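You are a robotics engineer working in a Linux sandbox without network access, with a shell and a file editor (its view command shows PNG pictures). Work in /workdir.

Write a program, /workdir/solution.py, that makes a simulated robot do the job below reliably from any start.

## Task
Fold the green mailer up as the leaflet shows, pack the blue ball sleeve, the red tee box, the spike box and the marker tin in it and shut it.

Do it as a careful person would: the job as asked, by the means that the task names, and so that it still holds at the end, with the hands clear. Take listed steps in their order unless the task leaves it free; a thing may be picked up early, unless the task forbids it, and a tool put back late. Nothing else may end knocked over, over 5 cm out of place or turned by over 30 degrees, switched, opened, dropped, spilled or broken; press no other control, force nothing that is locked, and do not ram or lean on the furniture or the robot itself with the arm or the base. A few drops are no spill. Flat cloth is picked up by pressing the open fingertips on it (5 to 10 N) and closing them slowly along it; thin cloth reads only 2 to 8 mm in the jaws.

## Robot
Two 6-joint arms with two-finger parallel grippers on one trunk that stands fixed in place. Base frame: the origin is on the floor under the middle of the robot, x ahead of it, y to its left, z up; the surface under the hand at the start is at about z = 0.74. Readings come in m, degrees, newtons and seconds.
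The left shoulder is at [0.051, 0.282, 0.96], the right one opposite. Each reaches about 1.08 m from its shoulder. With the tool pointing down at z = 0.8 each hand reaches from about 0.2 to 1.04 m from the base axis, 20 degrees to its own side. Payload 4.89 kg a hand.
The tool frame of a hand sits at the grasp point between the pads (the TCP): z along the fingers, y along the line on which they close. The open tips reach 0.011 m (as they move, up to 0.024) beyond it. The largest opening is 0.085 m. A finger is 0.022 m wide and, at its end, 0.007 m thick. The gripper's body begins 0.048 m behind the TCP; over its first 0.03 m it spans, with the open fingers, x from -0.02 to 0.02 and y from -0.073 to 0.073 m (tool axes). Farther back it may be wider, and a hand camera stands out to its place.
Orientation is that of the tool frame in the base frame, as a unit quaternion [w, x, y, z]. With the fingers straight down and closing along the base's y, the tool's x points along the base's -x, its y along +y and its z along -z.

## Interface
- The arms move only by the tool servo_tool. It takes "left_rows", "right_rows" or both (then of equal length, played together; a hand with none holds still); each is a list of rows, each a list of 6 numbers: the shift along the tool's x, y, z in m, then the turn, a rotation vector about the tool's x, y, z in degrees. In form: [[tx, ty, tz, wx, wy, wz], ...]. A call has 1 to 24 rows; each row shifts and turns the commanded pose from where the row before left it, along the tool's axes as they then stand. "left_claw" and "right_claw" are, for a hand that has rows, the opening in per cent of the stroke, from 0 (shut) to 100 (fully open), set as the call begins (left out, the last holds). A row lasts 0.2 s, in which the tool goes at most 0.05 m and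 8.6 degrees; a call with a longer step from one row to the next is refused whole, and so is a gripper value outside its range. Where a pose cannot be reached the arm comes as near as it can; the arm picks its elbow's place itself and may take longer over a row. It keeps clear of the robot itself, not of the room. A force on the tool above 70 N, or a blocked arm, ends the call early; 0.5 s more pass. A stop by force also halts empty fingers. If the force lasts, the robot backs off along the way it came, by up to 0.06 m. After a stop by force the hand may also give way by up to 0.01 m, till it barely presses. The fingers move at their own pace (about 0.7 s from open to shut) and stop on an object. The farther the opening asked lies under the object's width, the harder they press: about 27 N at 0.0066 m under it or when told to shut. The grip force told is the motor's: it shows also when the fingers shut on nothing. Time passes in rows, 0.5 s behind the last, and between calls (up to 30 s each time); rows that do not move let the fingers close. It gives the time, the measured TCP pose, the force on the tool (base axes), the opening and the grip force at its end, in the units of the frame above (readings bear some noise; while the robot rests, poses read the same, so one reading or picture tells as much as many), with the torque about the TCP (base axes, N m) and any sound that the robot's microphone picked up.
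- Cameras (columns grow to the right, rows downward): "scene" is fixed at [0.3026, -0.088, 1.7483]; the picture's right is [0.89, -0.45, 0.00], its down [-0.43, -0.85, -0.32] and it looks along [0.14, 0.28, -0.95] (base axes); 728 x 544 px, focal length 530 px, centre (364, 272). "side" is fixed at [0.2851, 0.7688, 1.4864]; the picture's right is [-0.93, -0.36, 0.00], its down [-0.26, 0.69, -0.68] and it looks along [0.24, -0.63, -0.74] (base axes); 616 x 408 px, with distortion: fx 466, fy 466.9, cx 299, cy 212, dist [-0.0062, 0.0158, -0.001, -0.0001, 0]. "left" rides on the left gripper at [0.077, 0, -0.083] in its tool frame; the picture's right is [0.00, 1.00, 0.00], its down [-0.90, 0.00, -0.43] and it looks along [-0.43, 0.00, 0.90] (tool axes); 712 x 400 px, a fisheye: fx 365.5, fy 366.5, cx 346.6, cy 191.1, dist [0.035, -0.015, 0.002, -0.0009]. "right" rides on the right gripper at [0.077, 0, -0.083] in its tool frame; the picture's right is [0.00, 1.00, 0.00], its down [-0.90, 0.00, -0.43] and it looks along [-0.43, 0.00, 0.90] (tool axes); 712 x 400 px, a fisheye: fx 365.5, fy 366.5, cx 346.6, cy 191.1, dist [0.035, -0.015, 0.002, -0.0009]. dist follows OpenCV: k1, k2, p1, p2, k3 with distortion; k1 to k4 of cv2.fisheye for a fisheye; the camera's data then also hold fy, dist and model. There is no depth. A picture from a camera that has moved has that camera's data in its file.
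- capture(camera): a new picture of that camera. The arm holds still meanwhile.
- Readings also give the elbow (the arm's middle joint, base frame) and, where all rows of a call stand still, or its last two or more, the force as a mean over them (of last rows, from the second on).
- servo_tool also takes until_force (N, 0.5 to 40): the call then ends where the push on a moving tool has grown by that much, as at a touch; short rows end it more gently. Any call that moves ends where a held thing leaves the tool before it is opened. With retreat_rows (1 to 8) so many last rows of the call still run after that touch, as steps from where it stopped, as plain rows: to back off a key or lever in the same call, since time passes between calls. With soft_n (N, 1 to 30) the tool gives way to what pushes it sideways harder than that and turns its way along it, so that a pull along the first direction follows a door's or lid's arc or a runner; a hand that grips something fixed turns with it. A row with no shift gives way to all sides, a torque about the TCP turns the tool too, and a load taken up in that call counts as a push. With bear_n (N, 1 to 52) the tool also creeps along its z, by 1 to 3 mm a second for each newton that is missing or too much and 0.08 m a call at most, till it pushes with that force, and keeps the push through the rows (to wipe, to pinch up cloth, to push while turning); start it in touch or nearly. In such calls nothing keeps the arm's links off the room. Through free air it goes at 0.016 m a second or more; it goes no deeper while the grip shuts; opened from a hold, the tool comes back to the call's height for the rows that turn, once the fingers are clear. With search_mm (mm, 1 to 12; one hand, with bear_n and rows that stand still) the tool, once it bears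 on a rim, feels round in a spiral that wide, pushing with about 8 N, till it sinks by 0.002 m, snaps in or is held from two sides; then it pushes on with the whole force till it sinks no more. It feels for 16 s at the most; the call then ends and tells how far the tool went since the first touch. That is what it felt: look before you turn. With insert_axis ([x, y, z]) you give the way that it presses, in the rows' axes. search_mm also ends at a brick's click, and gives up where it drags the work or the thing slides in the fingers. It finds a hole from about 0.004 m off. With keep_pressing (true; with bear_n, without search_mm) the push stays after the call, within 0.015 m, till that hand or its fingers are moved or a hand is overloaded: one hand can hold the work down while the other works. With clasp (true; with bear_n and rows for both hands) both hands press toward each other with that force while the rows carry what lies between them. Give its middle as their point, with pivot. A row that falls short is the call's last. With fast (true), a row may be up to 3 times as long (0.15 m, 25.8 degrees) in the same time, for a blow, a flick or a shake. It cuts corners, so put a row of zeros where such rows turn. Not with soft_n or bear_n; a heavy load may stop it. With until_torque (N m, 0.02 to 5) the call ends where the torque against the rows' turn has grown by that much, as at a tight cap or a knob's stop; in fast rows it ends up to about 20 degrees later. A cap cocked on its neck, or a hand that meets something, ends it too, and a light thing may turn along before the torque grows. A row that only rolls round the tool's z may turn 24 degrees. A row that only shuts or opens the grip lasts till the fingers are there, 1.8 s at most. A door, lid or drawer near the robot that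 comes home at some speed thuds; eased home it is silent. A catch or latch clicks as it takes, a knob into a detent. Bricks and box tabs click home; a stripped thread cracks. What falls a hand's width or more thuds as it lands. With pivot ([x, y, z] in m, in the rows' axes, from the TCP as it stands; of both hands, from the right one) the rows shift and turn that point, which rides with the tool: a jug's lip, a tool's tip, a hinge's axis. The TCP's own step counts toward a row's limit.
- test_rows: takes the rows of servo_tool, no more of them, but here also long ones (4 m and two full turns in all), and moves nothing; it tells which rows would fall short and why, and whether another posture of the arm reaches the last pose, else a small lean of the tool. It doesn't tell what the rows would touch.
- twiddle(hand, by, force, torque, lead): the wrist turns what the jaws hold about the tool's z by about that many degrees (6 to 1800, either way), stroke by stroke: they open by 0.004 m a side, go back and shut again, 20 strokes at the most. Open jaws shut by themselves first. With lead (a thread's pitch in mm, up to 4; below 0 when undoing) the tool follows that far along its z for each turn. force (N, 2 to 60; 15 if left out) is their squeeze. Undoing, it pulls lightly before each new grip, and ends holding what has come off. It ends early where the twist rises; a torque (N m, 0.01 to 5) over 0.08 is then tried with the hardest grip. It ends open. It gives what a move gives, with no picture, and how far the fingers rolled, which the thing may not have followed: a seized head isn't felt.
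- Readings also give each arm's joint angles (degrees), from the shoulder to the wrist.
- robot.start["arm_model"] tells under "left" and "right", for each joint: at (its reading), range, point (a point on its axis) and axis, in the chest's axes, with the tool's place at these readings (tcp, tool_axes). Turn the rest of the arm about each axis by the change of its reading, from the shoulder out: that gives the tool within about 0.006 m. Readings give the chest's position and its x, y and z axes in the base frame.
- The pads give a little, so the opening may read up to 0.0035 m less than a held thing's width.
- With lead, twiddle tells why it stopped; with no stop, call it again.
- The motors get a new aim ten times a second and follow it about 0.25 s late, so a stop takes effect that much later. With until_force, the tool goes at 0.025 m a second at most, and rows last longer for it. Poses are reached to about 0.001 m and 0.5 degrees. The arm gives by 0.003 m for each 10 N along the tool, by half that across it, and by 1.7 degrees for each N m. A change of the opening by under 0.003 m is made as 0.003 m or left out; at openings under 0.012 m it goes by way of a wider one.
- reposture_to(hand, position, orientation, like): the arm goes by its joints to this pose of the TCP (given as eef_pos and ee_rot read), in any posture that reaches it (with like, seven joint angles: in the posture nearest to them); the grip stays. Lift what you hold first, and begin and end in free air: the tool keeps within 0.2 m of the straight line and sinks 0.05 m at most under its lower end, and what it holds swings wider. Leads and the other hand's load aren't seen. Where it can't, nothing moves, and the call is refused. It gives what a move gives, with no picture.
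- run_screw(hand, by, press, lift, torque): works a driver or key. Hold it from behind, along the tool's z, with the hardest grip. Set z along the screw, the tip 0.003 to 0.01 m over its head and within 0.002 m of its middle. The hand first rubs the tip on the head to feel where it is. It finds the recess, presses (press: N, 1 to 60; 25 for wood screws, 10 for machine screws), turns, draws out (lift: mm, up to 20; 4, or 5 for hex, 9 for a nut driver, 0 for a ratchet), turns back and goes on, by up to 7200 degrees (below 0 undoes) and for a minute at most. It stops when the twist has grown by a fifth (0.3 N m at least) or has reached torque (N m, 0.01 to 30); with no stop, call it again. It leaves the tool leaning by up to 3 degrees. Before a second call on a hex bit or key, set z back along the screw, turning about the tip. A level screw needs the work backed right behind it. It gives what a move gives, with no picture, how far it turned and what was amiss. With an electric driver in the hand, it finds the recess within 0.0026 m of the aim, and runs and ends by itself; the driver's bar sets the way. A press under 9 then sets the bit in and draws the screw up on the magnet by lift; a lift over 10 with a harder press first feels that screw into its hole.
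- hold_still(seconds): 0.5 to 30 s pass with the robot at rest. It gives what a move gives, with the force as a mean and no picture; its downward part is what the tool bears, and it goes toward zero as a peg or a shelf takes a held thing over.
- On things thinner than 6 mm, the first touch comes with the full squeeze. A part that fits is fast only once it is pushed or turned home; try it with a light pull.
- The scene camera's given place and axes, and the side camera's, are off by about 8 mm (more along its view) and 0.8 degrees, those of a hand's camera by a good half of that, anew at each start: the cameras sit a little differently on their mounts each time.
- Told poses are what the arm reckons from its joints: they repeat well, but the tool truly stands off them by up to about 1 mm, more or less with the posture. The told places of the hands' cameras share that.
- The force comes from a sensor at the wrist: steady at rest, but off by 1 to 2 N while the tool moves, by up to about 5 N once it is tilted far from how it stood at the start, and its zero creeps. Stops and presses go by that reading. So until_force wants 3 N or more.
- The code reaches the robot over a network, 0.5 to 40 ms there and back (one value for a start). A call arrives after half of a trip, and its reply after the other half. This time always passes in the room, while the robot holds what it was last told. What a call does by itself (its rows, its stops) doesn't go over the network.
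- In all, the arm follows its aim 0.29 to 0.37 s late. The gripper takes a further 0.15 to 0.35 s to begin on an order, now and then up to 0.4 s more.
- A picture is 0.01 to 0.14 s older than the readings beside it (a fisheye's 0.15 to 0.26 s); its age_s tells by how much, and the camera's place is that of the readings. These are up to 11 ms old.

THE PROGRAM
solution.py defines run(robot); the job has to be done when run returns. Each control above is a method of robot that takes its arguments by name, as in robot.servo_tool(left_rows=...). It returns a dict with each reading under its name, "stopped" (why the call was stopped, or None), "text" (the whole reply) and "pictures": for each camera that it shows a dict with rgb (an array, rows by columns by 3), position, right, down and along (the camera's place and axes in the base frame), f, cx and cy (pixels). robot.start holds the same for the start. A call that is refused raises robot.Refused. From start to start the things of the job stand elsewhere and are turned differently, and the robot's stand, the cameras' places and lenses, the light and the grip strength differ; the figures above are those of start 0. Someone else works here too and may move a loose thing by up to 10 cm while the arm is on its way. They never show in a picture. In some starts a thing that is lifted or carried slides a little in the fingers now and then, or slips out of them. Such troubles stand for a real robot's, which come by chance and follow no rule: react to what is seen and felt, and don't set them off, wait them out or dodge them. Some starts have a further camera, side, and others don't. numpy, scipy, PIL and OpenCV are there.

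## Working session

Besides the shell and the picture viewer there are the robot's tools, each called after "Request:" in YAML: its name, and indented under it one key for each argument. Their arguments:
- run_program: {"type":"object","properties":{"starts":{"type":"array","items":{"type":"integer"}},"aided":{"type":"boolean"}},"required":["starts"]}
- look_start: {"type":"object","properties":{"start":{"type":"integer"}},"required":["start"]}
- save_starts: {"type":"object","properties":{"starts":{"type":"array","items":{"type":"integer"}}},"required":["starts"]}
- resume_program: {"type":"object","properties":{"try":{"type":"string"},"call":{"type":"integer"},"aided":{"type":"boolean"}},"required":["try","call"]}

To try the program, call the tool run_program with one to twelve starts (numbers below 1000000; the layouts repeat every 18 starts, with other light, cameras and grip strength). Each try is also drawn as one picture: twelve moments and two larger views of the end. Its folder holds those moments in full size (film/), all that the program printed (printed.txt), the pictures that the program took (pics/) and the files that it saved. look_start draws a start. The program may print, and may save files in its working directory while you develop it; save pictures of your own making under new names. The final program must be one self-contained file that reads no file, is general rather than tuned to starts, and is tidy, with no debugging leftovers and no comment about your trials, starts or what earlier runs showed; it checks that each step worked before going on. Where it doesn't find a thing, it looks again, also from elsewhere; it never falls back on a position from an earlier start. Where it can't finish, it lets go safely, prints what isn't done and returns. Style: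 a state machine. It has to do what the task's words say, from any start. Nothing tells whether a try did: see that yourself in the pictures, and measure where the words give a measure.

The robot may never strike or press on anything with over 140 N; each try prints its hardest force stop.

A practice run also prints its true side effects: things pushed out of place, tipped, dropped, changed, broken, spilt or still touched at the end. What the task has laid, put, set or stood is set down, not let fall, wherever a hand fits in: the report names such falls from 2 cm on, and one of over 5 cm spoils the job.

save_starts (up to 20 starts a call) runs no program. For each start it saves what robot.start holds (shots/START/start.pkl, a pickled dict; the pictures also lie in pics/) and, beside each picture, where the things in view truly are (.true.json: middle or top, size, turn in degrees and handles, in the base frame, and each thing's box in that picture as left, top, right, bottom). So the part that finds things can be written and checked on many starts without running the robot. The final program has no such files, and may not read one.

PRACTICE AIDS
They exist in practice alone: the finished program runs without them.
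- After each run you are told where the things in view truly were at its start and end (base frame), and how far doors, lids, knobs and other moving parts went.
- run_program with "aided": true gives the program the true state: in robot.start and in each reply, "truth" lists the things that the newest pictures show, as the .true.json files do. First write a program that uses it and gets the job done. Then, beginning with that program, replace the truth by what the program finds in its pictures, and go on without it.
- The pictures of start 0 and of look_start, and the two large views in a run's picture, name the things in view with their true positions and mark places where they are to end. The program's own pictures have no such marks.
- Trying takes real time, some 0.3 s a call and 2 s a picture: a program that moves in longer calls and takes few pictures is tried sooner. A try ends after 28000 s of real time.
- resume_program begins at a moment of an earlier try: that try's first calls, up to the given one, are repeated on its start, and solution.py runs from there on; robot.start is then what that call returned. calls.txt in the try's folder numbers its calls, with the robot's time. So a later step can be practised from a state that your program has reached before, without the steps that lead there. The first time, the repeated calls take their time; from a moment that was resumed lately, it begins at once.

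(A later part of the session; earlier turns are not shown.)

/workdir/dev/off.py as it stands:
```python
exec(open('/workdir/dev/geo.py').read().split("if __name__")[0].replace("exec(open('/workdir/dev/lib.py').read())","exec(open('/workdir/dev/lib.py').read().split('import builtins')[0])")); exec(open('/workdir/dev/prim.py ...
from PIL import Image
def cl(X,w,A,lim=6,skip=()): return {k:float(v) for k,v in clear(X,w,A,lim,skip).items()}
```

```bash
cd /workdir/dev; cat e25.py; cat v0.py; cat mk.sh; cat mock.py
```

```text
SM=np.diag([-1.,1,1,1]); SY=np.diag([1.,-1,1,1])
def mir(s,X): return X if s>0 else SM@X@SY
HN={1:'right',-1:'left'}
def go(b,s,P,w=None,**k):
    h=HN[s]; P=[P] if isinstance(P,np.ndarray) else P
    for i in range(4):
        st=b.move(**{h:[mir(s,X) for X in P],h[0]+'w':w},**k)
        if not st or 'held thing' not in st: return st
        P=P[-1:]
def hold(b,s,p,R,w,N):
    h=HN[s]; z=3+low(R,w)
    go(b,s,[tip([p[0],p[1],60],R,w=w),tip([p[0],p[1],z+4],R,w=w)],w,step=49,tag=None)
    f0=b.force(h)[2]; d=N/4.
    for k in range(3):
        go(b,s,tip([p[0],p[1],z-d],R,w=w),step=4,hold=1,tag='press')
        n=b.force(h)[2]-f0
        if n>N-2.5: break
        d+=(N-n)/3.2
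def FPose(B,th,s=58,u=15,dr=0):
    q=np.array([0,1.5])+(113+dr)*d2(B)+s*d2(th)
    return T(ori(0,90-th,-90),[u,56.5-q[0],q[1]])
def crease(b,s,N,top,M2,more):
    h=HN[s]; u=15; L=178
    P=lambda q,l=-3:plane_pose((u,56.5),-90,np.array(q,float),l,True)
    RH=ori(0,22,40)
    b.move(**{h:mir(s,P([L+9,60])),HN[-s]:mir(-s,tip([20,94,80],RH)),'lw':0,'rw':0},step=49,tag='go')
    hold(b,-s,[20,94],RH,0,18)
    go(b,s,[P([L+9,4]),P([L+7,-0.4])],step=49,tag=None)
    r=L-1.5; f0=b.force(h)
    go(b,s,P([r,-0.4]),step=5,tag='edge')
    for j in range(4):
        n=-(b.force(h)-f0)[1]
        if n>N-2: break
        r-=min(3,(N-n)/3.5); go(b,s,P([r,-0.4]),tag='edge+')
    n=-(b.force(h)-f0)[1]; e=r+n/3.5-L
    f=lambda a:P(np.array([e,1.5])+(L-n/3.5-more*min(a/40,1))*d2(a)+1.9*d2(a-90))
    for a0,a1 in ((0,12),(12,20),(20,30),(30,52)): go(b,s,keys(f,[(a0,),(a1,)],int((a1-a0)/2.5)),tag='l%d'%a1)
    q=np.array([0,1.5])+(L+10)*d2(46)
    go(b,s,[P(q),P([L+15,q[1]])],tag='free'); b.cap('scene')
    w=64
    def OP(a,lean,under):
        R=ori(0,lean,-90); q=np.array([0,1.5])+L*d2(a)+1.5*d2(a-90)
        X=tip([u,56.5-q[0],q[1]],R,at=(0,w/2),w=w); return X@T(p=[0,0,under])
    A=OP(8,10,12); pre=A.copy(); pre[1,3]-=12; hi=pre.copy(); hi[2,3]+=90
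    go(b,s,[hi,pre],w,step=49,tag='by'); 
    go(b,s,keys(OP,[(8,10,12),(25,20,20),(top-4,90-top,27)],5),tag='raise')
    go(b,s,FPose(top,top),0,hold=4,tag='pinch'); b.wait(2)
    go(b,s,keys(FPose,[(top,top),(34,90)],6),tag='down1')
    X=b.shift(HN[-s],[-s*40,10,40]); b.move(**{HN[-s]:[X,mir(-s,tip([220,60,200],ori(0,15,0)))]},step=49,tag='holder off')
    go(b,s,keys(FPose,[(34,90),(0,90)],5),tag='flat'); b.cap('scene')
    if M2 is not None:
        X=b.cur(h); b.move(**{HN[-s]:inv(b.M)@T(ori(180),[450,-s*-330,1100])},step=49,tag=None)
        b.move(**{h:inv(b.M)@M2@X},step=25,turn=5,tag='slide'); b.M=M2; b.log('slid',[])
    go(b,s,keys(FPose,[(0,90),(0,70)],3),tag='ease')
    b.move(**{h[0]+'w':50},hold=3,tag='open'); up(b,h,130); b.last={}; b.cap('scene'); b.sync()

def front(b):
    H=(30,-56.5); RH=ori(0,32,15)
    b.move(left=mir(-1,plane_pose(H,-90,[74,110],0,True)),right=tip([40,18,120],RH),lw=0,rw=0,step=49,tag=None)
    hold(b,1,[30,18],RH,0,17)
    def FP(a,s,lean): return plane_pose(H,-90,chain_pt([65],[a],s)[0],lean,True)
    def FE(a,drop): return plane_pose(H,-90,chain_pt([65],[a],65)[0]-[0,drop],0,True)
    go(b,-1,[plane_pose(H,-90,[70,14],0,True)]+keys(FE,[(25,16),(90,14)],5)+keys(FP,[(90,51,0),(160,53,0)],7),hold=0,tag='F'); b.wait(9)
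    go(b,-1,keys(FP,[(160,53,0),(80,56,5)],6),tag='back')
    b.move(left=b.shift('left',[0,-10,80]),right=b.shift('right',[60,-10,110]),step=49); b.last={}; b.cap('scene','side'); b.sync()
def cage(b,M2,f):
    N=lambda s,g,z:mir(s,tip([149+11+g,s*f*(57.5+7+g),z],ori(0)))
    b.move(left=[N(-1,7,80),N(-1,7,6),N(-1,7,.4),N(-1,1.2,.4)],right=[N(1,7,80),N(1,7,6),N(1,7,.4),N(1,1.2,.4)],lw=0,rw=0,step=49,tag='cage')
    D=[inv(b.M)@lerp(b.M,M2,k/10) for k in range(1,11)]
    b.move(left=[d@N(-1,1.2,.4) for d in D],right=[d@N(1,1.2,.4) for d in D],step=20,turn=3,tag='slide'); b.M=M2; b.log('slid',[])
    b.move(left=[N(-1,7,.4),N(-1,7,80)],right=[N(1,7,.4),N(1,7,80)],step=49,tag=None); b.cap('scene'); b.sync()
def run(robot):
    b=Bot(robot); b.strict=True; st=start_no()
    N,top,more,M2={4:(8,70,5,(450,230,-100)),10:(8,64,8,(600,200,-100)),15:(8,70,3,(450,230,-105))}[st]
    cage(b,T(Rz(M2[2]),[M2[0],M2[1],740]),-1)
    crease(b,-1,N,top,None,more); front(b)
import pickle,time,glob,sys,json
for f in sorted(glob.glob('/workdir/src/p[0-3]*.py')): exec(compile(open(f).read(),f,'exec'))
from PIL import Image
np.set_printoptions(precision=2,suppress=True,linewidth=200)
def tools_of(r): return {s:pose(Rotation.from_quat(np.roll(r[h+'_ee_rot'],-1)).as_matrix(),1000*np.array(r[h+'_eef_pos'])) for s,h in HAND.items()}
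TN={'back wall':'back','front wall':'front','lid':'lid','tuck flap':'tuck'}
for h in ('left','right'): TN.update({h+' lid wing':h+' wing',h+' back ear':h+' back ear',h+' front ear':h+' front ear',h+' outer wall':h+' outer',h+' wall top':h+' rim',h+' inner wall':h+' inner'})
def true_mailer(tr):
    t=tr['green mailer']; m=Mailer(t['centre'][0]*1000,t['centre'][1]*1000,t['yaw'],{v:tr['green mailer '+k]['now'] for k,v in TN.items() if 'green mailer '+k in tr})
    P=[];Q=[]
    for k,v in TN.items():
        if 'green mailer '+k in tr and ('wall' in k or k in('lid','tuck flap')) and 'pivot' in tr['green mailer '+k]:
            par,c,_,_=PANELS[v]; P.append((par,c)); Q.append(np.array(tr['green mailer '+k]['pivot'][:2])*1000)
    P=[p for p in P]; 
    if P:
        F=panel_frames(m.folds); A=np.array([apply(F[par],[*c,0])[:2] for par,c in P]+[[0,0]]); B=np.array(Q+[[m.x,m.y]])
        ok=np.linalg.norm(apply(m.frame,np.c_[A,0*A[:,0]])[:,:2]-B,axis=1)<4
        A,B=A[ok],B[ok]
        if ok.sum()>3:
            a,b=A-A.mean(0),B-B.mean(0); yaw=np.degrees(np.arctan2((a[:,0]*b[:,1]-a[:,1]*b[:,0]).sum(),(a*b).sum()))
            c=B.mean(0)-turn((0,0,1),yaw)[:2,:2]@A.mean(0); m=Mailer(c[0],c[1],m.yaw+np.clip(wrapped(yaw-m.yaw),-.5,.5),m.folds)
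    return m
def err(m,t):
    d=apply(inverse(t.frame),[m.x,m.y,740]); return np.array([d[0],d[1],wrapped(m.yaw-t.yaw)])
def overlay(v,m,reach=3):
    im=np.clip(v.rgb,0,255).astype(np.uint8).copy(); im[v.hidden>0]=im[v.hidden>0]//2+np.array([60,0,60],np.uint8)
    fr=m.frames()
    for n,f in facing_outlines(fr,v.frame[:3,3]).items():
        for p in v.project(apply(fr[n],f)): cv2.circle(im,tuple(np.round(p).astype(int)),0,(0,0,255),-1)
    for p in match_outline(v,m,reach)[2]: cv2.circle(im,tuple(np.round(p).astype(int)),1,(255,0,0),-1)
    return im
def sheet(ims,cols,h=400,path='/workdir/v/a.png'):
    w=int(h*712/400); out=[]
    for im in ims:
        s=min(h/im.shape[0],w/im.shape[1]); im=cv2.resize(im,None,fx=s,fy=s,interpolation=cv2.INTER_AREA); o=np.zeros((h,w,3),np.uint8); o[:im.shape[0],:im.shape[1]]=im[:h,:w]; out.append(o)
    while len(out)%cols: out.append(0*out[0])
    Image.fromarray(np.vstack([np.hstack(out[i:i+cols]) for i in range(0,len(out),cols)])).save(path)
#!/bin/bash
cat /workdir/dev/lib.py "$@" > /workdir/solution.py; python3 -m py_compile /workdir/solution.py
echo 'print("\n"*0,end="")' >/dev/null
"""dry run: records every pose, checks IK and hand-hand distance"""
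import sys
exec(open('off.py').read())
class Mock:
    def __init__(s,st):
        s.start=pickle.load(open('/workdir/shots/%d/start.pkl'%st,'rb')); s.t=0; s.n=0; s.rec=[]
        tr={}
        import glob
        for f in glob.glob('/workdir/shots/%d/pics/*.true.json'%st):
            j=json.load(open(f)); 
            for t in (j if isinstance(j,list) else j.get('things',[])): tr[t['name']]=t
        s.start['truth']=list(tr.values()); s.tr=s.start['truth']
        s.X={h:T(quat_R(s.start[h+'_ee_rot']),np.array(s.start[h+'_eef_pos'])*1000) for h in HANDS}; s.w={h:85 for h in HANDS}
    def rep(s):
        r=dict(t=s.t,stopped=None,text='',truth=[],pictures={c:None for c in ('scene','side','left','right')})
        for h in HANDS:
            q=Rot.from_matrix(s.X[h][:3,:3]).as_quat(); r[h+'_ee_rot']=[q[3],*q[:3]]; r[h+'_eef_pos']=s.X[h][:3,3]/1000
            r[h+'_contact_force']=[30,30,0] if 0 else [0,0,0]; r[h+'_gripper_width']=s.w[h]/1000; r[h+'_finger_force']=0
        return r
    def servo_tool(s,**k):
        n=max(len(k.get(h+'_rows',[])) for h in HANDS); s.n+=1
        for h in HANDS:
            if h+'_claw' in k: s.w[h]=k[h+'_claw']*.85
        for i in range(n):
            for h in HANDS:
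                if h+'_rows' in k:
                    r=np.array(k[h+'_rows'][i]); assert np.linalg.norm(r[:3])<=.05 and np.linalg.norm(r[3:])<=8.6
                    s.X[h]=s.X[h]@T(Rot.from_rotvec(r[3:],degrees=True).as_matrix(),r[:3]*1000)
            s.rec.append((s.n,dict(s.X),dict(s.w),s.bot.M.copy(),s.stage))
        s.t+=n*.2+.5; return s.rep()
    def hold_still(s,seconds): s.t+=seconds; s.n+=1; return s.rep()
    def capture(s,camera): s.n+=1; return s.rep()
```

```bash
cd /workdir; cat runs/042_start4/log.txt | cut -c1-190 | head -170
```

```text
===== walls 0
#1 go t4 L [14.7 21.6 60.4] F[0.5 1.4 0.3] w0.0 g24 R [  28.4 -141.3   60. ] F[ 0.2 -0.1  0.3] w0.0 g24 | 0 0 1 y-0 t0
#3 press t7 L [14.8 22.1  8.3] F[ 1.4 -2.8 39.7] w0.0 g19 | 0 0 1 y-0 t0
#5 edge t10 R [  28.6 -133.6    0.5] F[ -1.9 -11.5   3.8] w0.0 g19 | 0 0 1 y-0 t0 (l40)
#6 edge+ t11 R [  29.2 -132.1    0.5] F[  0.5 -14.8   4.7] w0.0 g19 | 0 1 1 y1 t0 (l40)
#7 edge+ t12 R [  29.3 -131.8    0.7] F[  1.2 -17.6   5.6] w0.0 g19 | 0 2 1 y1 t0 (l39)
#8 lift t15 R [  29.5 -100.7   56.5] F[  4.1 -15.2  15.3] w0.0 g19 F=56 | 0 4 1 y1 t0 (l38)
#9 free t16 R [  28.7 -141.2   60.2] F[-0.3  0.8  0. ] w0.0 g23 F=24 | 0 4 1 y1 t0 (l38)
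#10 F t19 R [ 28.  -22.2  30.5] F[  4.1 -10.7  17. ] w0.0 g19 F=146 eFL=-21 eFR=-21 | 0 4 1 y1 t0 (l38)
#11 wait t29 F=151 eFL=-44 eFR=-44 | 0 4 1 y1 t0 (l38) (r9)
#12 back t30 R [ 28.9 -78.1  55.3] F[ 0.   0.6 -0.4] w0.0 g24 F=89 eFL=-22 eFR=-22 | 0 4 1 y1 t0 (l40)
#13  t32 L [-15.4  51.1 105.7] F[0.5 1.4 0.3] w0.0 g24 R [ 28.4 -87.6 135.2] F[ 0.2  0.6 -0.9] w0.0 g23 | -1 4 2 y1 t0
#14 go t36 L [-19.9 310.1 130.1] F[ 0.3 -0.5  0.8] w0.0 g24 R [  0.5 184.7 130.5] F[ 0.8  1.3 -1.6] w0.0 g24 | 0 0 2 y0 t0
#16 press t40 R [  0.3 185.    8.9] F[ 5.5 -2.1 23.4] w0.0 g19 | 0 0 2 y0 t0
#18 edge t44 L [-20.4 304.    0.7] F[ 1.1 12.5  1.7] w0.0 g19 | -0 -1 2 y0 t0 (r24)
#19 edge+ t44 L [-21.1 303.4   0.9] F[-0.8 16.3  0.6] w0.0 g19 | -0 -1 2 y0 t0 (r25)
#20 lift t47 L [-21.3 275.6  52.1] F[-1.5 10.6 10.5] w0.0 g19 tuck=58 | 1 -2 2 y0 t0 (r24)
#21 free t48 L [-20.2 312.7  55.7] F[ 0.7 -0.2  0.3] w0.0 g24 tuck=25 | 1 -2 2 y0 t0 (r25)
#22 go t53 L [-10.9 260.1  79. ] F[0.6 0.6 1.1] w70.4 g0 R [195.7   0.7 119.4] F[-0.2  0.7 -0.4] w85.3 g0 | 1 -2 2 y0 t0
#24 press t56 R [196.    0.7   4.6] F[ 3.4 -5.  23.5] w85.6 g0 | 1 -2 2 y0 t0
#25 raise t58 L [-10.1 204.5  37.3] F[0.4 4.3 1.8] w70.8 g2 tuck=82 | 1 -2 2 y0 t0 (r23)
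#26 pinch t60 L [-10.3 231.6  33.4] F[-0.9 -1.5  4.7] w3.2 g24 tuck=89 | 1 -2 2 y0 t0 (r23)
#27 swing t64 L [ -9.2 -92.  141.5] F[3.7 0.3 1.3] w2.7 g24 lid=10 tuck=-40 | 1 -1 2 y0 t0 (r22)
#29 over t67 R [66.4 33.8 41.3] F[ 0.1 -0.1 -0.2] w0.0 g16 B=137 lid=8 eBR=-3 | -1 -1 2 y0 t0 (l3)
#30 Bpress t68 L [-10.6 -89.6 145. ] F[-1.  -6.1  3.5] w2.7 g23 R [66.5 23.9 32.3] F[ 0.2 12.4 19.4] w0.0 g16 B=143 lid=-4 tuck=-31 eBR=-10 | -1 -1 1 y0 t0
#31 wait t78 B=147 lid=-11 tuck=-28 eBR=-27 | -1 -1 1 y0 t0 (l4) (r16)
#32 off t80 L [-10.5 -81.1 152.5] F[ 1.1 -1.6  2.2] w2.7 g24 R [ 67.3  27.6 105.7] F[ 0.1  0.5 -0.7] w0.0 g15 B=137 lid=1 tuck=-32 eBR=-12 | -1 0 1 y0 t0
#35 press t84 R [195.9   0.5   4.5] F[ 3.3 -3.8 23.2] w85.6 g1 | -1 0 2 y0 t0
#36 d t86 L [-10.2  48.4 210. ] F[-0.1 -0.2  4.1] w2.7 g24 tuck=-3 | -1 0 2 y0 t0 (r24)
#37 open t89 L [-10.3  48.4 213.5] F[0.7 0.2 0.2] w49.6 g0 | -1 0 2 y0 t0 (r24)
#38 up t91 L [-200.1   48.8  272.1] F[ 0.5 -0.5  0.2] w49.6 g0 B=87 | -1 0 2 y0 t0 (r24)
#39 cap scene | -1 0 2 y0 t0
===== ears 39
#41 ear t99 L [-65.1  28.4  30.7] F[ 0.5 -1.4  0.3] w0.0 g23 B=80 eBL=149 | 0 0 2 y0 t0 (r25)
#42 wait t107 | 0 0 2 y0 t0 (r24)
#43 off t110 L [-179.8   17.2  121.5] F[ 1.  -0.5 -0.2] w0.0 g24 eBL=88 | 0 0 2 y0 t0 (r23)
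#45 ear t117 L [-65.4 -30.5  30.4] F[0.5 1.7 0.4] w0.0 g24 F=78 eFL=159 | 0 5 2 y-1 t0 (r23)
#46 wait t125 | 0 5 2 y-1 t0 (r22)
#47 off t127 L [-182.7  -19.3  121.1] F[0.3 0.4 0.2] w0.0 g23 eFL=94 | 0 5 2 y-1 t0 (r22)
#51 press t135 L [-194.8   -0.1    3.3] F[ 5.9 -3.5 22.9] w85.6 g1 | 0 5 2 y-1 t0
#53 ear t143 R [66.1 30.6 29.5] F[ 1.8  0.8 -0.5] w0.0 g24 eBR=151 | 0 0 2 y-0 t0 (l22)
#54 wait t152 | 0 0 2 y-0 t0 (l21)
#55 off t154 R [180.4  18.8 119.1] F[ 0.2  1.1 -1.1] w0.0 g23 eBR=90 | 0 0 2 y-0 t0 (l20)
#57 ear t160 R [ 66.2 -29.8  29.2] F[ 0.9  0.7 -0.7] w0.0 g23 eFR=161 | 0 6 2 y1 t0 (l20)
#58 wait t169 | 0 6 2 y1 t0 (l20)
#59 off t171 R [183.7 -18.1 119.4] F[ 0.2 -0.  -0.8] w0.0 g23 eFR=95 | 0 6 2 y1 t0 (l19)
#61 F up t176 R [ 20.1 -62.   51.2] F[-0.2  0.1 -0.1] w0.0 g23 F=91 | 0 6 2 y1 t0 (l20)
#62 F off t179 R [ 20.6 140.6 214.7] F[-0.5  0.4  0.6] w0.0 g23 F=90 | 0 6 2 y1 t0 (l20)
#63 B up t181 R [ 20.6  37.5 214.3] F[0.  1.5 0.1] w0.0 g24 lid=8 tuck=10 | 0 6 2 y1 t0 (l20)
#64 B off t184 R [150.7 -20.3 278.9] F[0.4 1.4 0. ] w0.0 g23 B=88 tuck=5 | 0 6 2 y1 t0 (l21)
#65 cap scene B=88 F=90 tuck=5 eBL=88 eFL=94 | 0 6 2 y1 t0
===== sides 65
#67 l t189 L [-40.2  -2.5 110.1] F[ 1.6 -0.6 -0.7] w0.0 g23 R [257.9   0.  109.4] F[ 0.1 -0.   0.2] w0.0 g23 | 0 6 1 y1 t0
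#69 press t192 L [-40.4  -3.    4.6] F[ 1.6 -2.3 16.6] w0.0 g19 eFR=95 | 0 0 1 y0 t0
#72 edge t196 R [251.1   0.4   0.9] F[3.5 0.7 5.7] w0.0 g23 | 0 0 1 y0 t0 (l17)
#73 edge+ t197 R [250.7   0.5   0.9] F[7.9 0.4 6.9] w0.0 g18 | 0 0 1 y0 t0 (l17)
#74 lift t200 R [242.7  -0.2  31.4] F[9.5 0.4 2.6] w0.0 g19 tR=13 iR=14 | -1 0 1 y0 t0 (l18)
#75 lift t201 R [219.7  -0.1  55.9] F[5.9 1.  5.4] w0.0 g19 tR=11 iR=47 | -2 0 1 y0 t0 (l18)
#76 free t202 R [261.1  -0.1  58.7] F[-0.4  0.5  0. ] w0.0 g23 tR=0 iR=19 | -2 0 1 y0 t0 (l17)
#77 ease t203 L [-41.5  -2.8   4.6] F[-0.9 -0.3 14.7] w0.0 g19 | -2 0 1 y0 t0
#78 p1a t206 R [178.1  -8.   81.5] F[2.5 0.3 0.4] w0.0 g19 oR=23 tR=13 iR=55 | -2 1 1 y0 t0 (l15)
#79 p1b t211 R [67.8 -8.  94.8] F[0.4 0.8 1.5] w0.0 g19 oR=86 iR=60 | -2 1 1 y0 t0 (l15)
#80 p1c t212 R [193.2  -7.8  89.5] F[-0.5  0.5  0.6] w0.0 g23 oR=44 tR=1 iR=31 | -2 1 1 y0 t0 (l15)
#81 p2 t217 R [92.6 -7.7 72.1] F[-0.6 -0.1 10.3] w0.0 g19 eBR=90 oR=89 tR=64 iR=46 | -2 1 1 y0 t0 (l14)
#82 deeper t217 R [92.7 -7.7 69.8] F[ 0.1 -0.4 11.9] w0.0 g20 tR=86 iR=36 | -2 1 1 y0 t0 (l15)
#83 wait t220 tR=90 iR=34 | -2 1 1 y0 t0 (l14) (r11)
#84 p2off t222 R [179.5  -7.6  76.1] F[-0.5  0.  -0.2] w0.0 g23 oR=49 tR=48 iR=32 | -2 1 1 y0 t0 (l15)
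#86 at t226 R [148.    0.6  73.4] F[ 1.4 -0.3 -1.5] w63.6 g0 | -2 1 1 y0 t0 (l15)
#87 in t229 R [79.7 -0.  49.7] F[2.9 0.2 0.1] w64.3 g2 oR=83 tR=61 iR=38 | -2 1 1 y0 t0 (l15)
#88 V68,47 w53 t230 R [80.3 -0.  41.5] F[ 1.4  0.9 -0.2] w51.6 g0 oR=85 tR=73 iR=44 | -2 1 1 y0 t0 (l15)
#89 V75,55 w45 t232 R [82.  -0.1 35.1] F[-1.2  0.3  0.4] w43.6 g2 eFR=92 tR=70 iR=62 | -2 1 1 y0 t0 (l15)
#90 V80,64 w38 t234 R [84.5 -0.2 28.7] F[0.  0.  0.8] w38.4 g1 eFR=89 oR=88 tR=88 iR=56 | -2 1 1 y0 t0 (l15)
#91 V82,73 w31 t235 R [86.9  0.1 22.2] F[-0.2  1.3  0.3] w31.6 g1 tR=93 iR=62 | -2 1 1 y0 t0 (l14)
#92 V82,82 w25 t237 R [88.8 -0.1 20. ] F[-3.4 -0.   1.6] w25.2 g2 tR=98 iR=64 | -1 1 1 y0 t0 (l15)
#93 w17 t238 R [92.6 -0.  21. ] F[-1.4  1.1  5.7] w21.2 g18 tR=86 iR=81 | 0 1 1 y0 t0 (l15)
#94 w13 t239 R [94.3 -0.  21.3] F[-3.1 -0.2  6.5] w17.6 g19 tR=77 iR=93 | 0 1 1 y0 t0 (l15)
#95 w10 t241 R [97.8  0.3 18.5] F[1.  0.1 3.1] w9.6 g2 oR=90 tR=81 iR=100 | 0 1 1 y0 t0 (l15) heard: click, click
#96 shut t242 R [97.8  0.4 18.4] F[0.3 1.5 2.5] w9.6 g17 | 0 1 1 y0 t0 (l16)
#97 drag t244 R [97.7  0.4 18.4] F[ 2.8 -1.  15.5] w9.2 g17 | 0 1 1 y0 t0 (l15)
#98 open t246 R [97.8  0.2 18.6] F[-0.2  0.3 -0.2] w13.6 g0 | 0 1 1 y0 t0 (l15)
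#101 grip t251 R [97.6  0.6 28.3] F[-0.3  0.1 -0.4] w9.6 g29 | 0 1 2 y0 t0
#102 go t253 L [-258.2   -1.3  110.8] F[ 0.7 -0.2  0.6] w0.0 g23 | -1 2 2 y0 t0
#105 edge t256 L [-250.4   -1.1    0.9] F[-1.3  0.7  0.4] w0.0 g19 | 0 2 2 y0 t0
#106 edge+ t258 L [-249.5   -0.8    1.2] F[-4.5  1.1  0.1] w0.0 g19 | 1 2 2 y0 t0 (r5)
#107 edge+ t259 L [-248.8   -1.3    1.7] F[-6.5  0.3  0.3] w0.0 g19 | 2 1 1 y0 t0 (r7)
#108 lift t261 L [-240.1   -1.2   33.9] F[-9.1  0.2  3.6] w0.0 g19 tL=14 iL=15 | 2 1 2 y0 t0 (r8)
#109 lift t263 L [-218.4   -1.    58. ] F[-4.6  0.2  6. ] w0.0 g19 tL=11 iL=47 | 2 1 2 y0 t0 (r7)
#110 free t264 L [-261.4   -1.4   60.7] F[0.6 0.3 0.6] w0.0 g24 tL=-1 iL=18 | -1 1 2 y0 t0
#111 p1a t267 L [-177.1   -9.5   82.9] F[-1.8 -0.9  1.2] w0.0 g19 oL=23 tL=14 iL=58 | 0 1 2 y0 t0
#112 p1b t272 L [-67.2  -9.5  96.4] F[0.2 0.7 1.8] w0.0 g19 oL=88 tL=11 | 0 1 2 y0 t0
#113 p1c t273 L [-192.1   -9.3   90. ] F[0.8 1.  0.7] w0.0 g24 oL=44 tL=1 iL=31 | 0 1 2 y0 t0
#114 p2 t277 L [-92.2  -8.2  72.4] F[0.9 0.1 9.8] w0.0 g19 eBL=90 oL=90 tL=53 iL=56 | 0 1 2 y0 t0
#115 deeper t278 L [-92.7  -8.2  69.6] F[ 0.5 -1.8 11.4] w0.0 g19 oL=88 tL=79 iL=39 | 0 1 2 y0 t0
#116 wait t281 tL=82 iL=38 | 0 1 2 y0 t0 (l11)
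#117 p2off t283 L [-179.8   -9.3   77.7] F[1.3 0.3 0.7] w0.0 g23 oL=49 tL=43 iL=33 | 0 1 2 y0 t0
#119 at t287 L [-147.6   -1.1   74.9] F[ 1.2  2.1 -0.6] w63.6 g0 eBL=88 | -1 1 2 y0 t0
#120 in t290 L [-79.6  -0.8  51.1] F[-0.3  2.6 -0.2] w64.0 g1 oL=86 tL=56 iL=40 | 0 1 2 y0 t0
#121 V68,47 w53 t291 L [-80.3  -0.5  43. ] F[0.2 0.8 0.3] w52.8 g0 oL=87 tL=67 iL=47 | 0 1 2 y0 t0
#122 V75,55 w45 t293 L [-82.   -0.7  37.4] F[ 0.9  1.6 -0.2] w45.2 g0 tL=76 iL=52 | 0 1 2 y0 t0
   STOP 123 stopped in row 2 (left hand): the held thing left the tool; the commanded pose is now the measured one
#123 V80,64 w38 t294 L [-84.2  -0.8  30.3] F[0.8 0.4 1.2] w38.0 g1 tL=86 iL=55 | 0 1 2 y0 t0 stopped in row 2 (left hand): the held thing left the tool; the commanded pose is now the measure
#124 V80,64 w38 t295 L [-84.2  -0.   29.7] F[-0.  -0.2  1.9] w38.4 g2 | 0 1 2 y0 t0
#125 V82,73 w31 t296 L [-87.5  -0.2  23.4] F[-0.9  0.4  1.3] w28.8 g2 eBL=90 eFL=90 oL=90 tL=93 iL=62 | 0 1 2 y0 t0
#126 V82,82 w25 t298 L [-90.6   0.4  21.7] F[-2.5  0.7  4.5] w22.4 g20 tL=90 iL=74 | 1 1 1 y0 t0
   STOP 127 stopped in row 2 (left hand): the held thing left the tool; the commanded pose is now the measured one
#127 w17 t300 L [-93.5   0.2  20. ] F[0.7 0.4 0.6] w18.8 g6 tL=80 iL=89 | 0 1 2 y0 t0 stopped in row 2 (left hand): the held thing left the tool; the commanded pose is now the measured one
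#128 w17 t301 L [-93.6   0.4  20. ] F[ 0.9 -0.2  4.3] w18.8 g6 | -1 1 2 y0 t0
   STOP 129 stopped in row 2 (left hand): the held thing left the tool; the commanded pose is now the measured one
#129 w13 t302 L [-96.2  -0.1  18.9] F[-0.7  0.9  2.2] w12.4 g1 tL=70 iL=108 | 0 1 2 y0 t0 (r3) stopped in row 2 (left hand): the held thing left the tool; the commanded pose is now the measu
#130 w13 t303 L [-96.3  -0.2  19. ] F[0.9 0.9 1. ] w12.4 g1 | 0 1 2 y0 t0
#131 w10 t305 L [-97.6   0.4  18.8] F[0.7 0.7 1.1] w9.2 g22 iL=109 | 0 1 2 y0 t0
   STOP 132 stopped in row 1 (left hand): the held thing left the tool; the commanded pose is now the measured one
#132 shut t305 L [-97.5   0.4  18.8] F[-0.4  1.1  0.1] w10.4 g1 tL=75 iL=104 | 0 1 2 y0 t0 stopped in row 1 (left hand): the held thing left the tool; the commanded pose is now the measured 
#133 shut t306 L [-97.8   0.4  18.8] F[1.1 0.6 0.6] w9.2 g18 | 0 1 2 y0 t0
#134 drag t308 L [-97.8   0.4  18.7] F[-0.8 -2.3 17.3] w9.2 g17 tL=77 | 0 1 2 y0 t0
#135 open t310 L [-97.8   0.4  18.7] F[ 1.8 -0.   0.6] w14.4 g0 iL=102 | 0 1 2 y0 t0
#137 cap scene eBR=90 eFR=90 oL=90 oR=90 tL=77 tR=81 iL=102 iR=99 | 0 0 2 y0 t0
===== lidback 137
#139 slide t316 R [182.6  42.3  28.3] F[-0.4  0.4  0.5] w9.6 g28 B=88 F=90 tL? | 85 45 2 y-1 t0
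#139 slid t316 tL? | -0 0 2 y-0 t0
#140 over t319 L [-30.1  57.5 209. ] F[1.  0.1 0.6] w60.4 g0 tuck=5 tL? iL? | -0 0 2 y-0 t0
#141 pinch t321 L [-30.3  57.5 203. ] F[0.8 1.  0.6] w2.7 g24 lid=2 tuck=2 tL? iL? | -0 0 1 y-0 t0
#142 lidback t323 L [-30.6 124.3 158.1] F[2.8 3.7 7.8] w2.7 g24 lid=-47 tuck=93 tL? iL? | -0 -1 2 y-0 t0
#143 wait t330 tL? iL? | -0 -1 2 y-0 t0 (l7)
#144 ease t331 L [-30.9  89.4 190.5] F[-0.2  0.7  1. ] w2.7 g24 B=91 lid=-26 tuck=52 tL? iL? | -0 0 2 y-0 t0
#145 open t333 L [-30.8  88.7 192. ] F[ 1.1 -0.3 -1. ] w40.0 g0 tL? iL? | -0 0 2 y-0 t0
#146 off t334 L [-30.6  64.2 240.2] F[ 1.7 -1.1 -0.6] w40.0 g0 tL? iL? | -0 0 2 y-0 t0
#149 top press t339 L [-104.     0.3   67.1] F[ 0.4 -1.2 16.7] w0.0 g19 eBL=90 eFL=90 tL=80 iL=99 | -0 0 2 y-0 t0 heard: click, click
#152 cap scene eBL=90 eFL=90 eFR=90 oL=90 tL=80 tR=82 iL=99 iR=98 | -0 0 1 y-0 t0
===== pack 152
blue ball sleeve [0.135, 0.046, 0.046] [215.  59.  32.] 70.99999999999999
#153 at blue ball sleeve t345 R [215.7  58.8  37. ] F[-0.3  0.4  0.2] w64.3 g0 eBR=90 oR=90 | -0 0 1 y-0 t0 (l16)
#154 grip t347 R [215.7  58.6  33.2] F[-0.3  1.3  2.7] w45.2 g28 | -0 0 1 y-0 t0 (l15)
#155 over t353 R [ 0.2  0.1 34.1] F[ 0.   0.3 -1.3] w45.2 g28 B=91 F=90 | -1 10 1 y6 t0 (l17)
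   STOP 156 stopped in row 3 (right hand): the force on the tool changed by as much as was asked; the commanded pose now lies on the row's line, as far along as the tool got
#156 down t354 R [ 0.5 -0.4 27.8] F[-0.1  0.4  0.2] w45.2 g28 | -1 10 1 y6 t0 stopped in row 3 (right hand): the force on the tool changed by as much as was asked; the commanded pose now lie
#157 open t356 R [ 0.5 -0.4 29. ] F[0.2 0.2 0.3] w51.6 g0 | -1 10 1 y6 t0
#159 behind t361 R [ -0.1 -35.6  58. ] F[12.6 -2.3 52.2] w0.0 g19 | -3 10 1 y5 t0 (l4)
#160 push t362 R [-2.3 -5.  57. ] F[  5.7 -18.7  50.1] w0.0 g19 F=91 | -13 36 1 y13 t0 (l8)
   STOP 161 stopped in row 2 (right hand): the force on the tool passed its limit at 70 N (the readings are from after the stop); the commanded pose is now the measured one
#161 ABORT t363 L [-106.4    1.2   69.5] F[1.6 0.2 1.2] w0.0 g23 R [-1.  -1.3 48.3] F[ 3.8 -0.1  9. ] w0.0 g19 | -10 35 1 y13 t0 stopped in row 2 (right hand): the force on the tool passed i
```

```bash
cd /workdir; cat runs/045_start4/log.txt | cut -c1-170 | head -120; cat runs/048_start15/log.txt | cut -c1-170
```

```text
#1 cap scene B=91 F=90 lid=-26 tuck=52 eBR=90 eFR=90 oR=90 tR=81 iR=99 | -0 0 2 y-0 t0
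===== holder 1
#4 top press t339 L [-103.5  -14.2   68.2] F[1.7 0.3 4.4] w56.0 g1 eBL=90 oL=90 tL=79 iL=100 | -0 0 2 y-0 t0
#6 off t343 R [118.1 -45.6 128.7] F[-0.4  1.  -0.6] w30.4 g0 | -0 0 1 y-0 t0 (l4)
#7 cap scene eBL=90 eFR=90 oL=90 oR=90 tL=79 tR=82 iL=100 iR=98 | -0 0 1 y-0 t0
#8 cap side | -0 0 1 y-0 t0
===== pack 8
blue ball sleeve [0.135, 0.046, 0.046] [215.  59.  32.] 70.99999999999999
#9 at blue ball sleeve t346 R [215.   59.3  44.3] F[-0.7  0.2  0.5] w64.3 g0 F=90 eBR=90 | -0 0 1 y-0 t0 (l4)
#10 grip t348 R [214.9  59.2  40.1] F[-0.3  0.9  0.6] w45.2 g28 | -0 0 1 y-0 t0 (l4)
#11 lift t350 R [234.9 -70.2 124.9] F[ 0.1  1.2 -1.5] w45.2 g28 B=91 lid=-26 | -0 0 1 y-0 t0 (l4) heard: click, click
#12 carry t355 R [  0.9 -29.7 125.7] F[ 0.4  0.3 -1.2] w45.2 g28 tuck=52 | -0 0 1 y-0 t0 (l4)
#13 over t358 R [ 0.1 -0.6 40.6] F[ 0.8  0.4 -1.3] w45.2 g28 | -0 0 1 y-0 t0 (l4)
   STOP 14 stopped in row 3 (right hand): the force on the tool changed by as much as was asked; the commanded pose now lies on the row's line, as far along as the tool g
#14 down t359 R [-0.4 -0.6 34.5] F[-0.1  0.6 -1.3] w45.2 g27 | -0 0 1 y-0 t0 stopped in row 3 (right hand): the force on the tool changed by as much as was asked; the com
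#15 open t361 R [-0.4 -0.6 35.2] F[-0.1  0.5  0.1] w50.8 g0 | -0 0 1 y-0 t0
#16 up t362 R [  1.1 -22.  111. ] F[-0.1  0.8  0.1] w50.8 g0 | -0 0 1 y-0 t0
#17 behind t366 R [  0.6 -37.7  33.5] F[-0.1  0.9  0.1] w0.0 g23 | -0 0 1 y-0 t0
#18 push t368 R [ 0.6 -1.  33.8] F[ 0.4 -0.9  0. ] w0.0 g19 | 1 1 1 y-0 t0
  -> [-1. 32. 26.] 90.0 0
spike box [0.056, 0.04, 0.026] [347. -34.  22.] 70.99999999999999
#20 at spike box t374 R [347.9 -33.7  24.5] F[-0.3  0.3  0.2] w74.0 g0 | -0 0 1 y-0 t0
#21 grip t376 R [347.3 -34.4  20. ] F[0.  0.3 0.1] w56.0 g28 | -0 0 1 y-0 t0
#22 lift t378 R [367.5 -69.9 123.4] F[ 0.5 -0.1 -0.4] w56.0 g28 | -0 0 1 y-0 t0
#23 carry t381 R [-13.5 -30.5 124.4] F[ 0.3  0.8 -0.5] w56.0 g28 | -0 0 1 y-0 t0 (l3)
#24 over t382 R [-13.4 -19.3  20. ] F[ 0.3  0.4 -0.2] w56.0 g28 | -0 0 1 y-0 t0
   STOP 25 stopped in row 3 (right hand): the force on the tool changed by as much as was asked; the commanded pose now lies on the row's line, as far along as the tool g
#25 down t384 R [-13.3 -19.2  14.2] F[-0.2  0.4  0.4] w56.0 g28 | -0 0 1 y-0 t0 stopped in row 3 (right hand): the force on the tool changed by as much as was asked; the 
#26 open t386 R [-13.3 -19.2  15.4] F[-0.1  0.5  0.2] w60.8 g0 | -0 0 1 y-0 t0
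#27 up t387 R [-14.3 -22.4 111.2] F[ 0.   0.4 -0.2] w60.8 g0 | -0 0 1 y-0 t0
#28 beside t388 R [ 27.8 -18.9  14.3] F[ 0.3  0.1 -0.1] w0.0 g22 | -0 0 1 y-0 t0
#29 push t390 R [ -4.1 -19.2  14.4] F[0.7 0.2 0. ] w0.0 g22 | -0 0 1 y-0 t0
  -> [-45. -20.  16.] -89.0 0
marker tin [0.048, 0.048, 0.02] [376.  52.  19.] 70.99999999999999
#31 at marker tin t395 R [375.8  51.3  23. ] F[-0.5  0.3  0.6] w66.4 g0 | -0 0 1 y-0 t0
#32 grip t397 R [375.7  51.   18.8] F[-0.6  0.   0.5] w48.0 g28 | -0 0 1 y-0 t0
#33 lift t398 R [395.  -71.1 125.7] F[ 0.   0.6 -0.5] w48.0 g28 | -0 0 1 y-0 t0
#34 carry t401 R [ 24.8 -31.1 124.9] F[ 0.3  0.2 -0.7] w48.0 g28 | -0 0 1 y-0 t0
#35 over t403 R [ 25.7 -19.5  17.5] F[0.  0.1 0.5] w48.0 g28 | -0 0 1 y-0 t0
   STOP 36 stopped in row 3 (right hand): the force on the tool changed by as much as was asked; the commanded pose now lies on the row's line, as far along as the tool g
#36 down t404 R [ 25.8 -19.6  12.6] F[0.1 0.5 0.3] w48.0 g28 | -0 0 1 y-0 t0 stopped in row 3 (right hand): the force on the tool changed by as much as was asked; the com
#37 open t406 R [ 25.8 -19.6  13.5] F[0.4 0.6 0. ] w53.2 g0 | -0 0 1 y-0 t0
#38 up t407 R [ 26.9 -22.3 111.2] F[ 0.   0.1 -0.7] w53.6 g0 | -0 0 1 y-0 t0
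  -> [ 26. -19.  13.] -19.0 0
red tee box [0.082, 0.04, 0.022] [288.  33.  20.] 70.99999999999999
#39 at red tee box t411 R [288.4  33.8  26.8] F[0.5 0.1 0.4] w58.4 g0 | -0 0 1 y-0 t0 (l3)
#40 grip t413 R [288.1  33.2  23.6] F[0.3 0.2 0.1] w39.2 g28 | -0 0 1 y-0 t0 (l3)
#41 lift t414 R [308.3 -70.  124. ] F[ 0.   1.1 -0.6] w39.2 g28 | -0 0 1 y-0 t0
#42 carry t419 R [-34.2 -30.9 125.4] F[ 0.6  0.6 -0.8] w39.2 g27 | -0 0 1 y-0 t0
#43 over t420 R [-33.6 -14.9  54.3] F[-0.1  0.3  0.3] w39.2 g28 | -0 0 1 y-0 t0
   STOP 44 stopped in row 3 (right hand): the force on the tool changed by as much as was asked; the commanded pose now lies on the row's line, as far along as the tool g
#44 down t422 R [-33.7 -15.   49.1] F[0.8 0.1 2. ] w39.2 g28 | -0 0 1 y-0 t0 stopped in row 3 (right hand): the force on the tool changed by as much as was asked; the com
#45 open t424 R [-33.7 -14.9  50. ] F[0.4 0.8 0.4] w45.2 g0 | -0 0 1 y-0 t0
#46 up t425 R [-34.  -22.5 110.2] F[ 0.1  0.3 -0.6] w45.2 g0 | -0 0 1 y-0 t0
  -> [-34. -15.  40.] 90.0 0
#47 clear t427 L [-142.   -20.3  166.7] F[ 1.7  1.1 -0.4] w56.0 g0 R [219.4 -19.9 202.4] F[-0.3  0.5 -0.2] w45.2 g0 | -0 0 1 y-0 t0
#48 cap scene F=90 lid=-26 tuck=52 eBL=90 oL=90 tL=80 tR=82 iL=99 | -0 0 1 y-0 t0
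#49 cap side | -0 0 1 y-0 t0
===== <lambda> 49
#50 tuck t430 L [ -2.   88.6 199. ] F[ 1.2  0.5 -1. ] w60.0 g0 B=90 eBR=90 | -0 0 1 y-0 t0
#51 pinch t433 L [  0.2  90.7 193.9] F[ 1.8 -0.3 -1. ] w2.7 g24 | -1 1 1 y-0 t0
#53 wing t440 R [ 52.4  67.5 138.2] F[ 1.7  0.1 -1.5] w0.0 g23 wR=158 eFR=90 oR=90 iR=98 | -1 2 2 y-0 t0
#54 wait t448 | -0 2 2 y-0 t0
#55 off t451 R [219.7 -18.8 239.3] F[-0.1  0.6 -0.1] w0.0 g24 wR=94 | -1 2 2 y-0 t0
#56 open t453 L [ -0.7  90.1 195.7] F[ 1.6  0.8 -0.8] w40.0 g0 | -1 2 1 y-0 t0
#57 away t455 L [-219.6  -19.7  283.8] F[0.8 0.8 1. ] w40.0 g0 | -1 2 1 y-0 t0
#58 cap side | -1 2 1 y-0 t0
===== <lambda> 58
#59 tuck t458 R [  1.2  89.3 197.4] F[ 1.5  1.  -0.6] w60.4 g0 | -0 0 1 y-0 t0
#60 pinch t462 R [ -1.   91.9 192.6] F[ 1.2  1.4 -1.8] w2.7 g24 lid=-24 tuck=50 | -0 2 2 y-0 t0
#62 wing t468 L [-53.   66.4 140.9] F[ 1.8 -1.1  0.1] w0.0 g23 wL=156 | 1 3 1 y-0 t0 (r3)
#63 wait t476 | -0 3 2 y-0 t0 (l3) (r3)
#64 off t480 L [-220.2  -19.8  242.7] F[ 1.3  0.1 -0.1] w0.0 g23 wL=93 | 1 3 1 y-0 t0
#65 open t482 R [  0.1  90.7 194.4] F[ 1.2  1.1 -1.4] w40.0 g0 | 1 3 1 y-0 t0
#66 away t484 R [220.  -19.1 281.8] F[-0.5  0.3 -0.4] w40.0 g0 | 1 3 1 y-0 t0
#67 cap side | 1 3 1 y-0 t0
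===== shut 67
#68 at t486 L [  0.5 131.5 209.7] F[1.3 0.3 0.9] w36.0 g0 | -0 0 1 y-0 t0
#69 first t488 L [ -0.2  44.5 179.8] F[0.  1.  3.1] w36.0 g0 lid=0 tuck=88 | -0 0 1 y-0 t0
#70 V t490 L [ -0.2  16.2 157.1] F[ 1.1 -0.5  5.6] w36.4 g1 lid=18 tuck=106 | -0 0 1 y-0 t0
#71 (30, 120, 0) t491 L [ -0.1   1.1 136.5] F[ 0.8 -1.8  5.1] w36.4 g1 lid=29 tuck=117 | -0 0 1 y-0 t0
#72 (45, 124, 8) t492 L [ -0.1 -10.2 119.9] F[ 2.5 -0.8  6.3] w37.6 g4 lid=40 tuck=121 | -0 0 1 y-0 t0
#73 (57, 124, 17) t493 L [ -0.1 -19.1 105.7] F[ 2.1 -1.9  5.6] w38.0 g5 lid=52 | -0 0 1 y-0 t0
#74 (67, 123, 24) t495 L [ -0.3 -24.   92.3] F[ 2.6 -1.5  4.4] w38.0 g5 lid=62 tuck=119 | -1 1 1 y-0 t0
#75 open41 t496 L [ -0.6 -27.7  85.6] F[1.7 0.7 2.9] w42.0 g4 lid=69 tuck=107 | -1 3 1 y-0 t0
#76 open48 t498 L [ -0.1 -33.6  79. ] F[1.6 2.3 2.3] w49.2 g2 lid=75 tuck=102 | -1 3 1 y-0 t0
#77 open62 t499 L [ -0.6 -41.7  73.3] F[2.2 2.  3.1] w62.8 g2 lid=81 tuck=98 | -1 3 1 y-0 t0
#78 open66 t500 L [ -0.7 -44.7  66.1] F[1.5 1.3 3.7] w67.2 g2 lid=88 tuck=92 | -1 3 1 y-0 t0
#79 cap side | -1 3 1 y-0 t0
#80 wait t506 | -1 3 1 y-0 t0 (l4)
#82 cap scene F=89 lid=88 tuck=92 wL=93 wR=94 eFR=90 tL=80 tR=82 iL=99 iR=98 | -1 3 1 y-0 t0
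#83 wait t513 | -1 3 1 y-0 t0
#84 cap side | -1 3 1 y-0 t0
#85  t515 L [ -0.6 -43.  152.4] F[ 1.4 -0.   0.3] w0.0 g21 | -1 3 1 y-0 t0
#87 seat t519 L [ -0.9 -39.3  66.4] F[1.5 0.2 2.2] w0.0 g21 B=91 lid=91 tuck=89 | -1 3 1 y-0 t0
#88 wait t524 | -1 3 1 y-0 t0 (l3)
#90 cap scene B=91 F=89 lid=91 tuck=89 wL=93 wR=94 eFR=90 tL=80 tR=82 iR=98 | -1 3 1 y-0 t0
#91 wait t536 | -1 3 1 y-0 t0
#92 cap left | -1 3 1 y-0 t0
#93 cap side | -1 3 1 y-0 t0
#1 cage t5 L [-161.    65.8    0.1] F[-0.4 -0.1 -0.3] w0.0 g25 R [161.8 -65.9  -0.2] F[ 0.  -0.1  0.6] w0.0 g25 | 0 0 1 y0 t0
#2 slide t10 L [-219.5  -55.6    0.1] F[ 0.3 -0.3 -0.5] w0.0 g25 R [124.2   2.9   0.2] F[ 0.7 -0.5  0.5] w0.0 g20 | -47 -25 1 y31 t0
#2 slid t10 | 2 1 1 y-1 t0
#4 cap scene | 2 1 2 y-1 t0
#5 go t14 L [ -15.2 -141.7   60.1] F[-0.3 -0.7 -0.8] w0.0 g25 R [19.9 93.6 79.5] F[ 0.6 -0.3  0.1] w0.0 g25 | 0 0 2 y0 t0
#7 press t17 R [20.  93.5  5.9] F[ 2.  -1.   7.2] w0.0 g26 | 0 0 2 y0 t0
#8 press t18 R [20.  93.5  5.7] F[ 3.4 -2.2 12.8] w0.0 g25 | 0 0 2 y0 t0
#9 press t19 R [20.  93.6  5.6] F[ 4.5 -3.2 17.5] w0.0 g21 | 0 0 2 y0 t0
#11 edge t21 L [ -14.6 -134.     0.4] F[-1.8 -4.8 -0.5] w0.0 g21 | -0 1 2 y0 t0 (r18)
#12 edge+ t22 L [ -14.5 -133.4    0.7] F[-1.3 -9.1  2.2] w0.0 g22 | -0 1 2 y0 t0 (r16)
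#13 l12 t24 L [ -15.1 -129.1   36. ] F[-1.6 -8.2 -0.1] w0.0 g21 B=10 F=4 | -1 3 11 y0 t10 (r16)
#14 l20 t25 L [ -15.1 -122.3   59.6] F[-2.1 -9.6  0.8] w0.0 g21 B=16 F=8 | -1 4 17 y0 t16 (r16)
#15 l30 t26 L [ -15.2 -109.5   87.8] F[ -1.3 -12.2   4.3] w0.0 g20 B=25 F=10 | -1 8 26 y0 t25 (r16)
#16 l52 t29 L [-15.2 -64.8 140.4] F[ -2.9 -11.3  10.3] w0.0 g21 B=46 F=12 oR=2 | -1 21 43 y0 t46 (r16)
#17 free t30 L [ -14.7 -147.3  136.7] F[-0.3 -0.2 -0.5] w0.0 g25 B=10 F=0 | -1 3 11 y0 t10 (r16)
#18 cap scene | -1 3 11 y0 t10
#19 by t34 L [-14.8 -98.7  19.2] F[ 0.6 -0.2 -0.5] w64.4 g0 | -1 3 11 y0 t10 (r17)
#20 raise t36 L [-14.6  21.1 149.7] F[ 0.2 -2.3 -1.1] w64.8 g1 B=63 F=5 | -1 33 52 y0 t63 (r17)
#21 pinch t38 L [-14.5   5.6 139.8] F[-1.1 -2.1 -0.4] w2.8 g27 B=68 F=2 | -2 38 54 y0 t68 (r17)
#22 wait t40 | -2 38 54 y0 t68 (r17)
#23 down1 t42 L [-14.8 -37.1  99.3] F[1.3 0.8 1.2] w2.8 g26 B=33 F=55 oL=2 | -1 11 33 y0 t34 (r17)
#24 holder off t44 R [220.4  60.2 199.6] F[-0.4 -0.2 -0.2] w0.0 g25 | -1 10 33 y0 t34
#25 flat t46 L [-14.4 -56.4  36.5] F[ 0.6 -0.8  2.3] w2.8 g26 B=30 F=89 | -1 1 2 y0 t0
#26 cap scene | -1 1 1 y0 t0
#27 ease t47 L [-15.  -67.5  34.4] F[ 0.8 -0.3  2. ] w2.8 g27 F=70 | -1 1 1 y0 t0
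#28 open t50 L [-15.  -69.   36.3] F[ 0.4 -0.4 -0.5] w49.6 g0 F=43 | -1 14 18 y0 t16
#30 cap scene B=29 F=42 | -2 9 29 y1 t29
#33 press t57 R [29.8 17.6  8.2] F[ 1.2 -0.9  7.2] w0.0 g21 | 0 -8 1 y0 t0
#34 press t58 R [29.8 17.6  8. ] F[ 1.9 -1.7 12.7] w0.0 g21 | 0 -8 1 y0 t0
#35 press t59 R [29.8 17.6  7.9] F[ 2.9 -2.1 17.5] w0.0 g22 | -0 -7 1 y0 t0
#36 F t63 L [-29.4 -19.3  29.1] F[  1.2 -10.6  21.5] w0.0 g22 F=150 eFL=-35 eFR=-35 | -1 1 1 y-4 t0 (r16)
#37 wait t72 F=156 eFL=-62 eFR=-62 | -2 0 1 y-4 t0 (l8) (r16)
#38 back t74 L [-29.8 -78.4  55.7] F[ 0.8  0.2 -0.2] w0.0 g22 F=93 eFL=-34 eFR=-34 | -2 0 1 y-4 t0 (r16)
#39  t76 L [-29.7 -87.9 136.1] F[ 0.4 -0.3 -0.8] w0.0 g22 R [ 89.8   7.6 110.6] F[-0.3  0.4 -0.8] w0.0 g25 | 0 7 29 y-4 t29
#40 cap scene B=29 F=93 eFL=-34 eFR=-34 | 0 7 29 y-4 t29
#41 cap side | 0 7 29 y-4 t29
```

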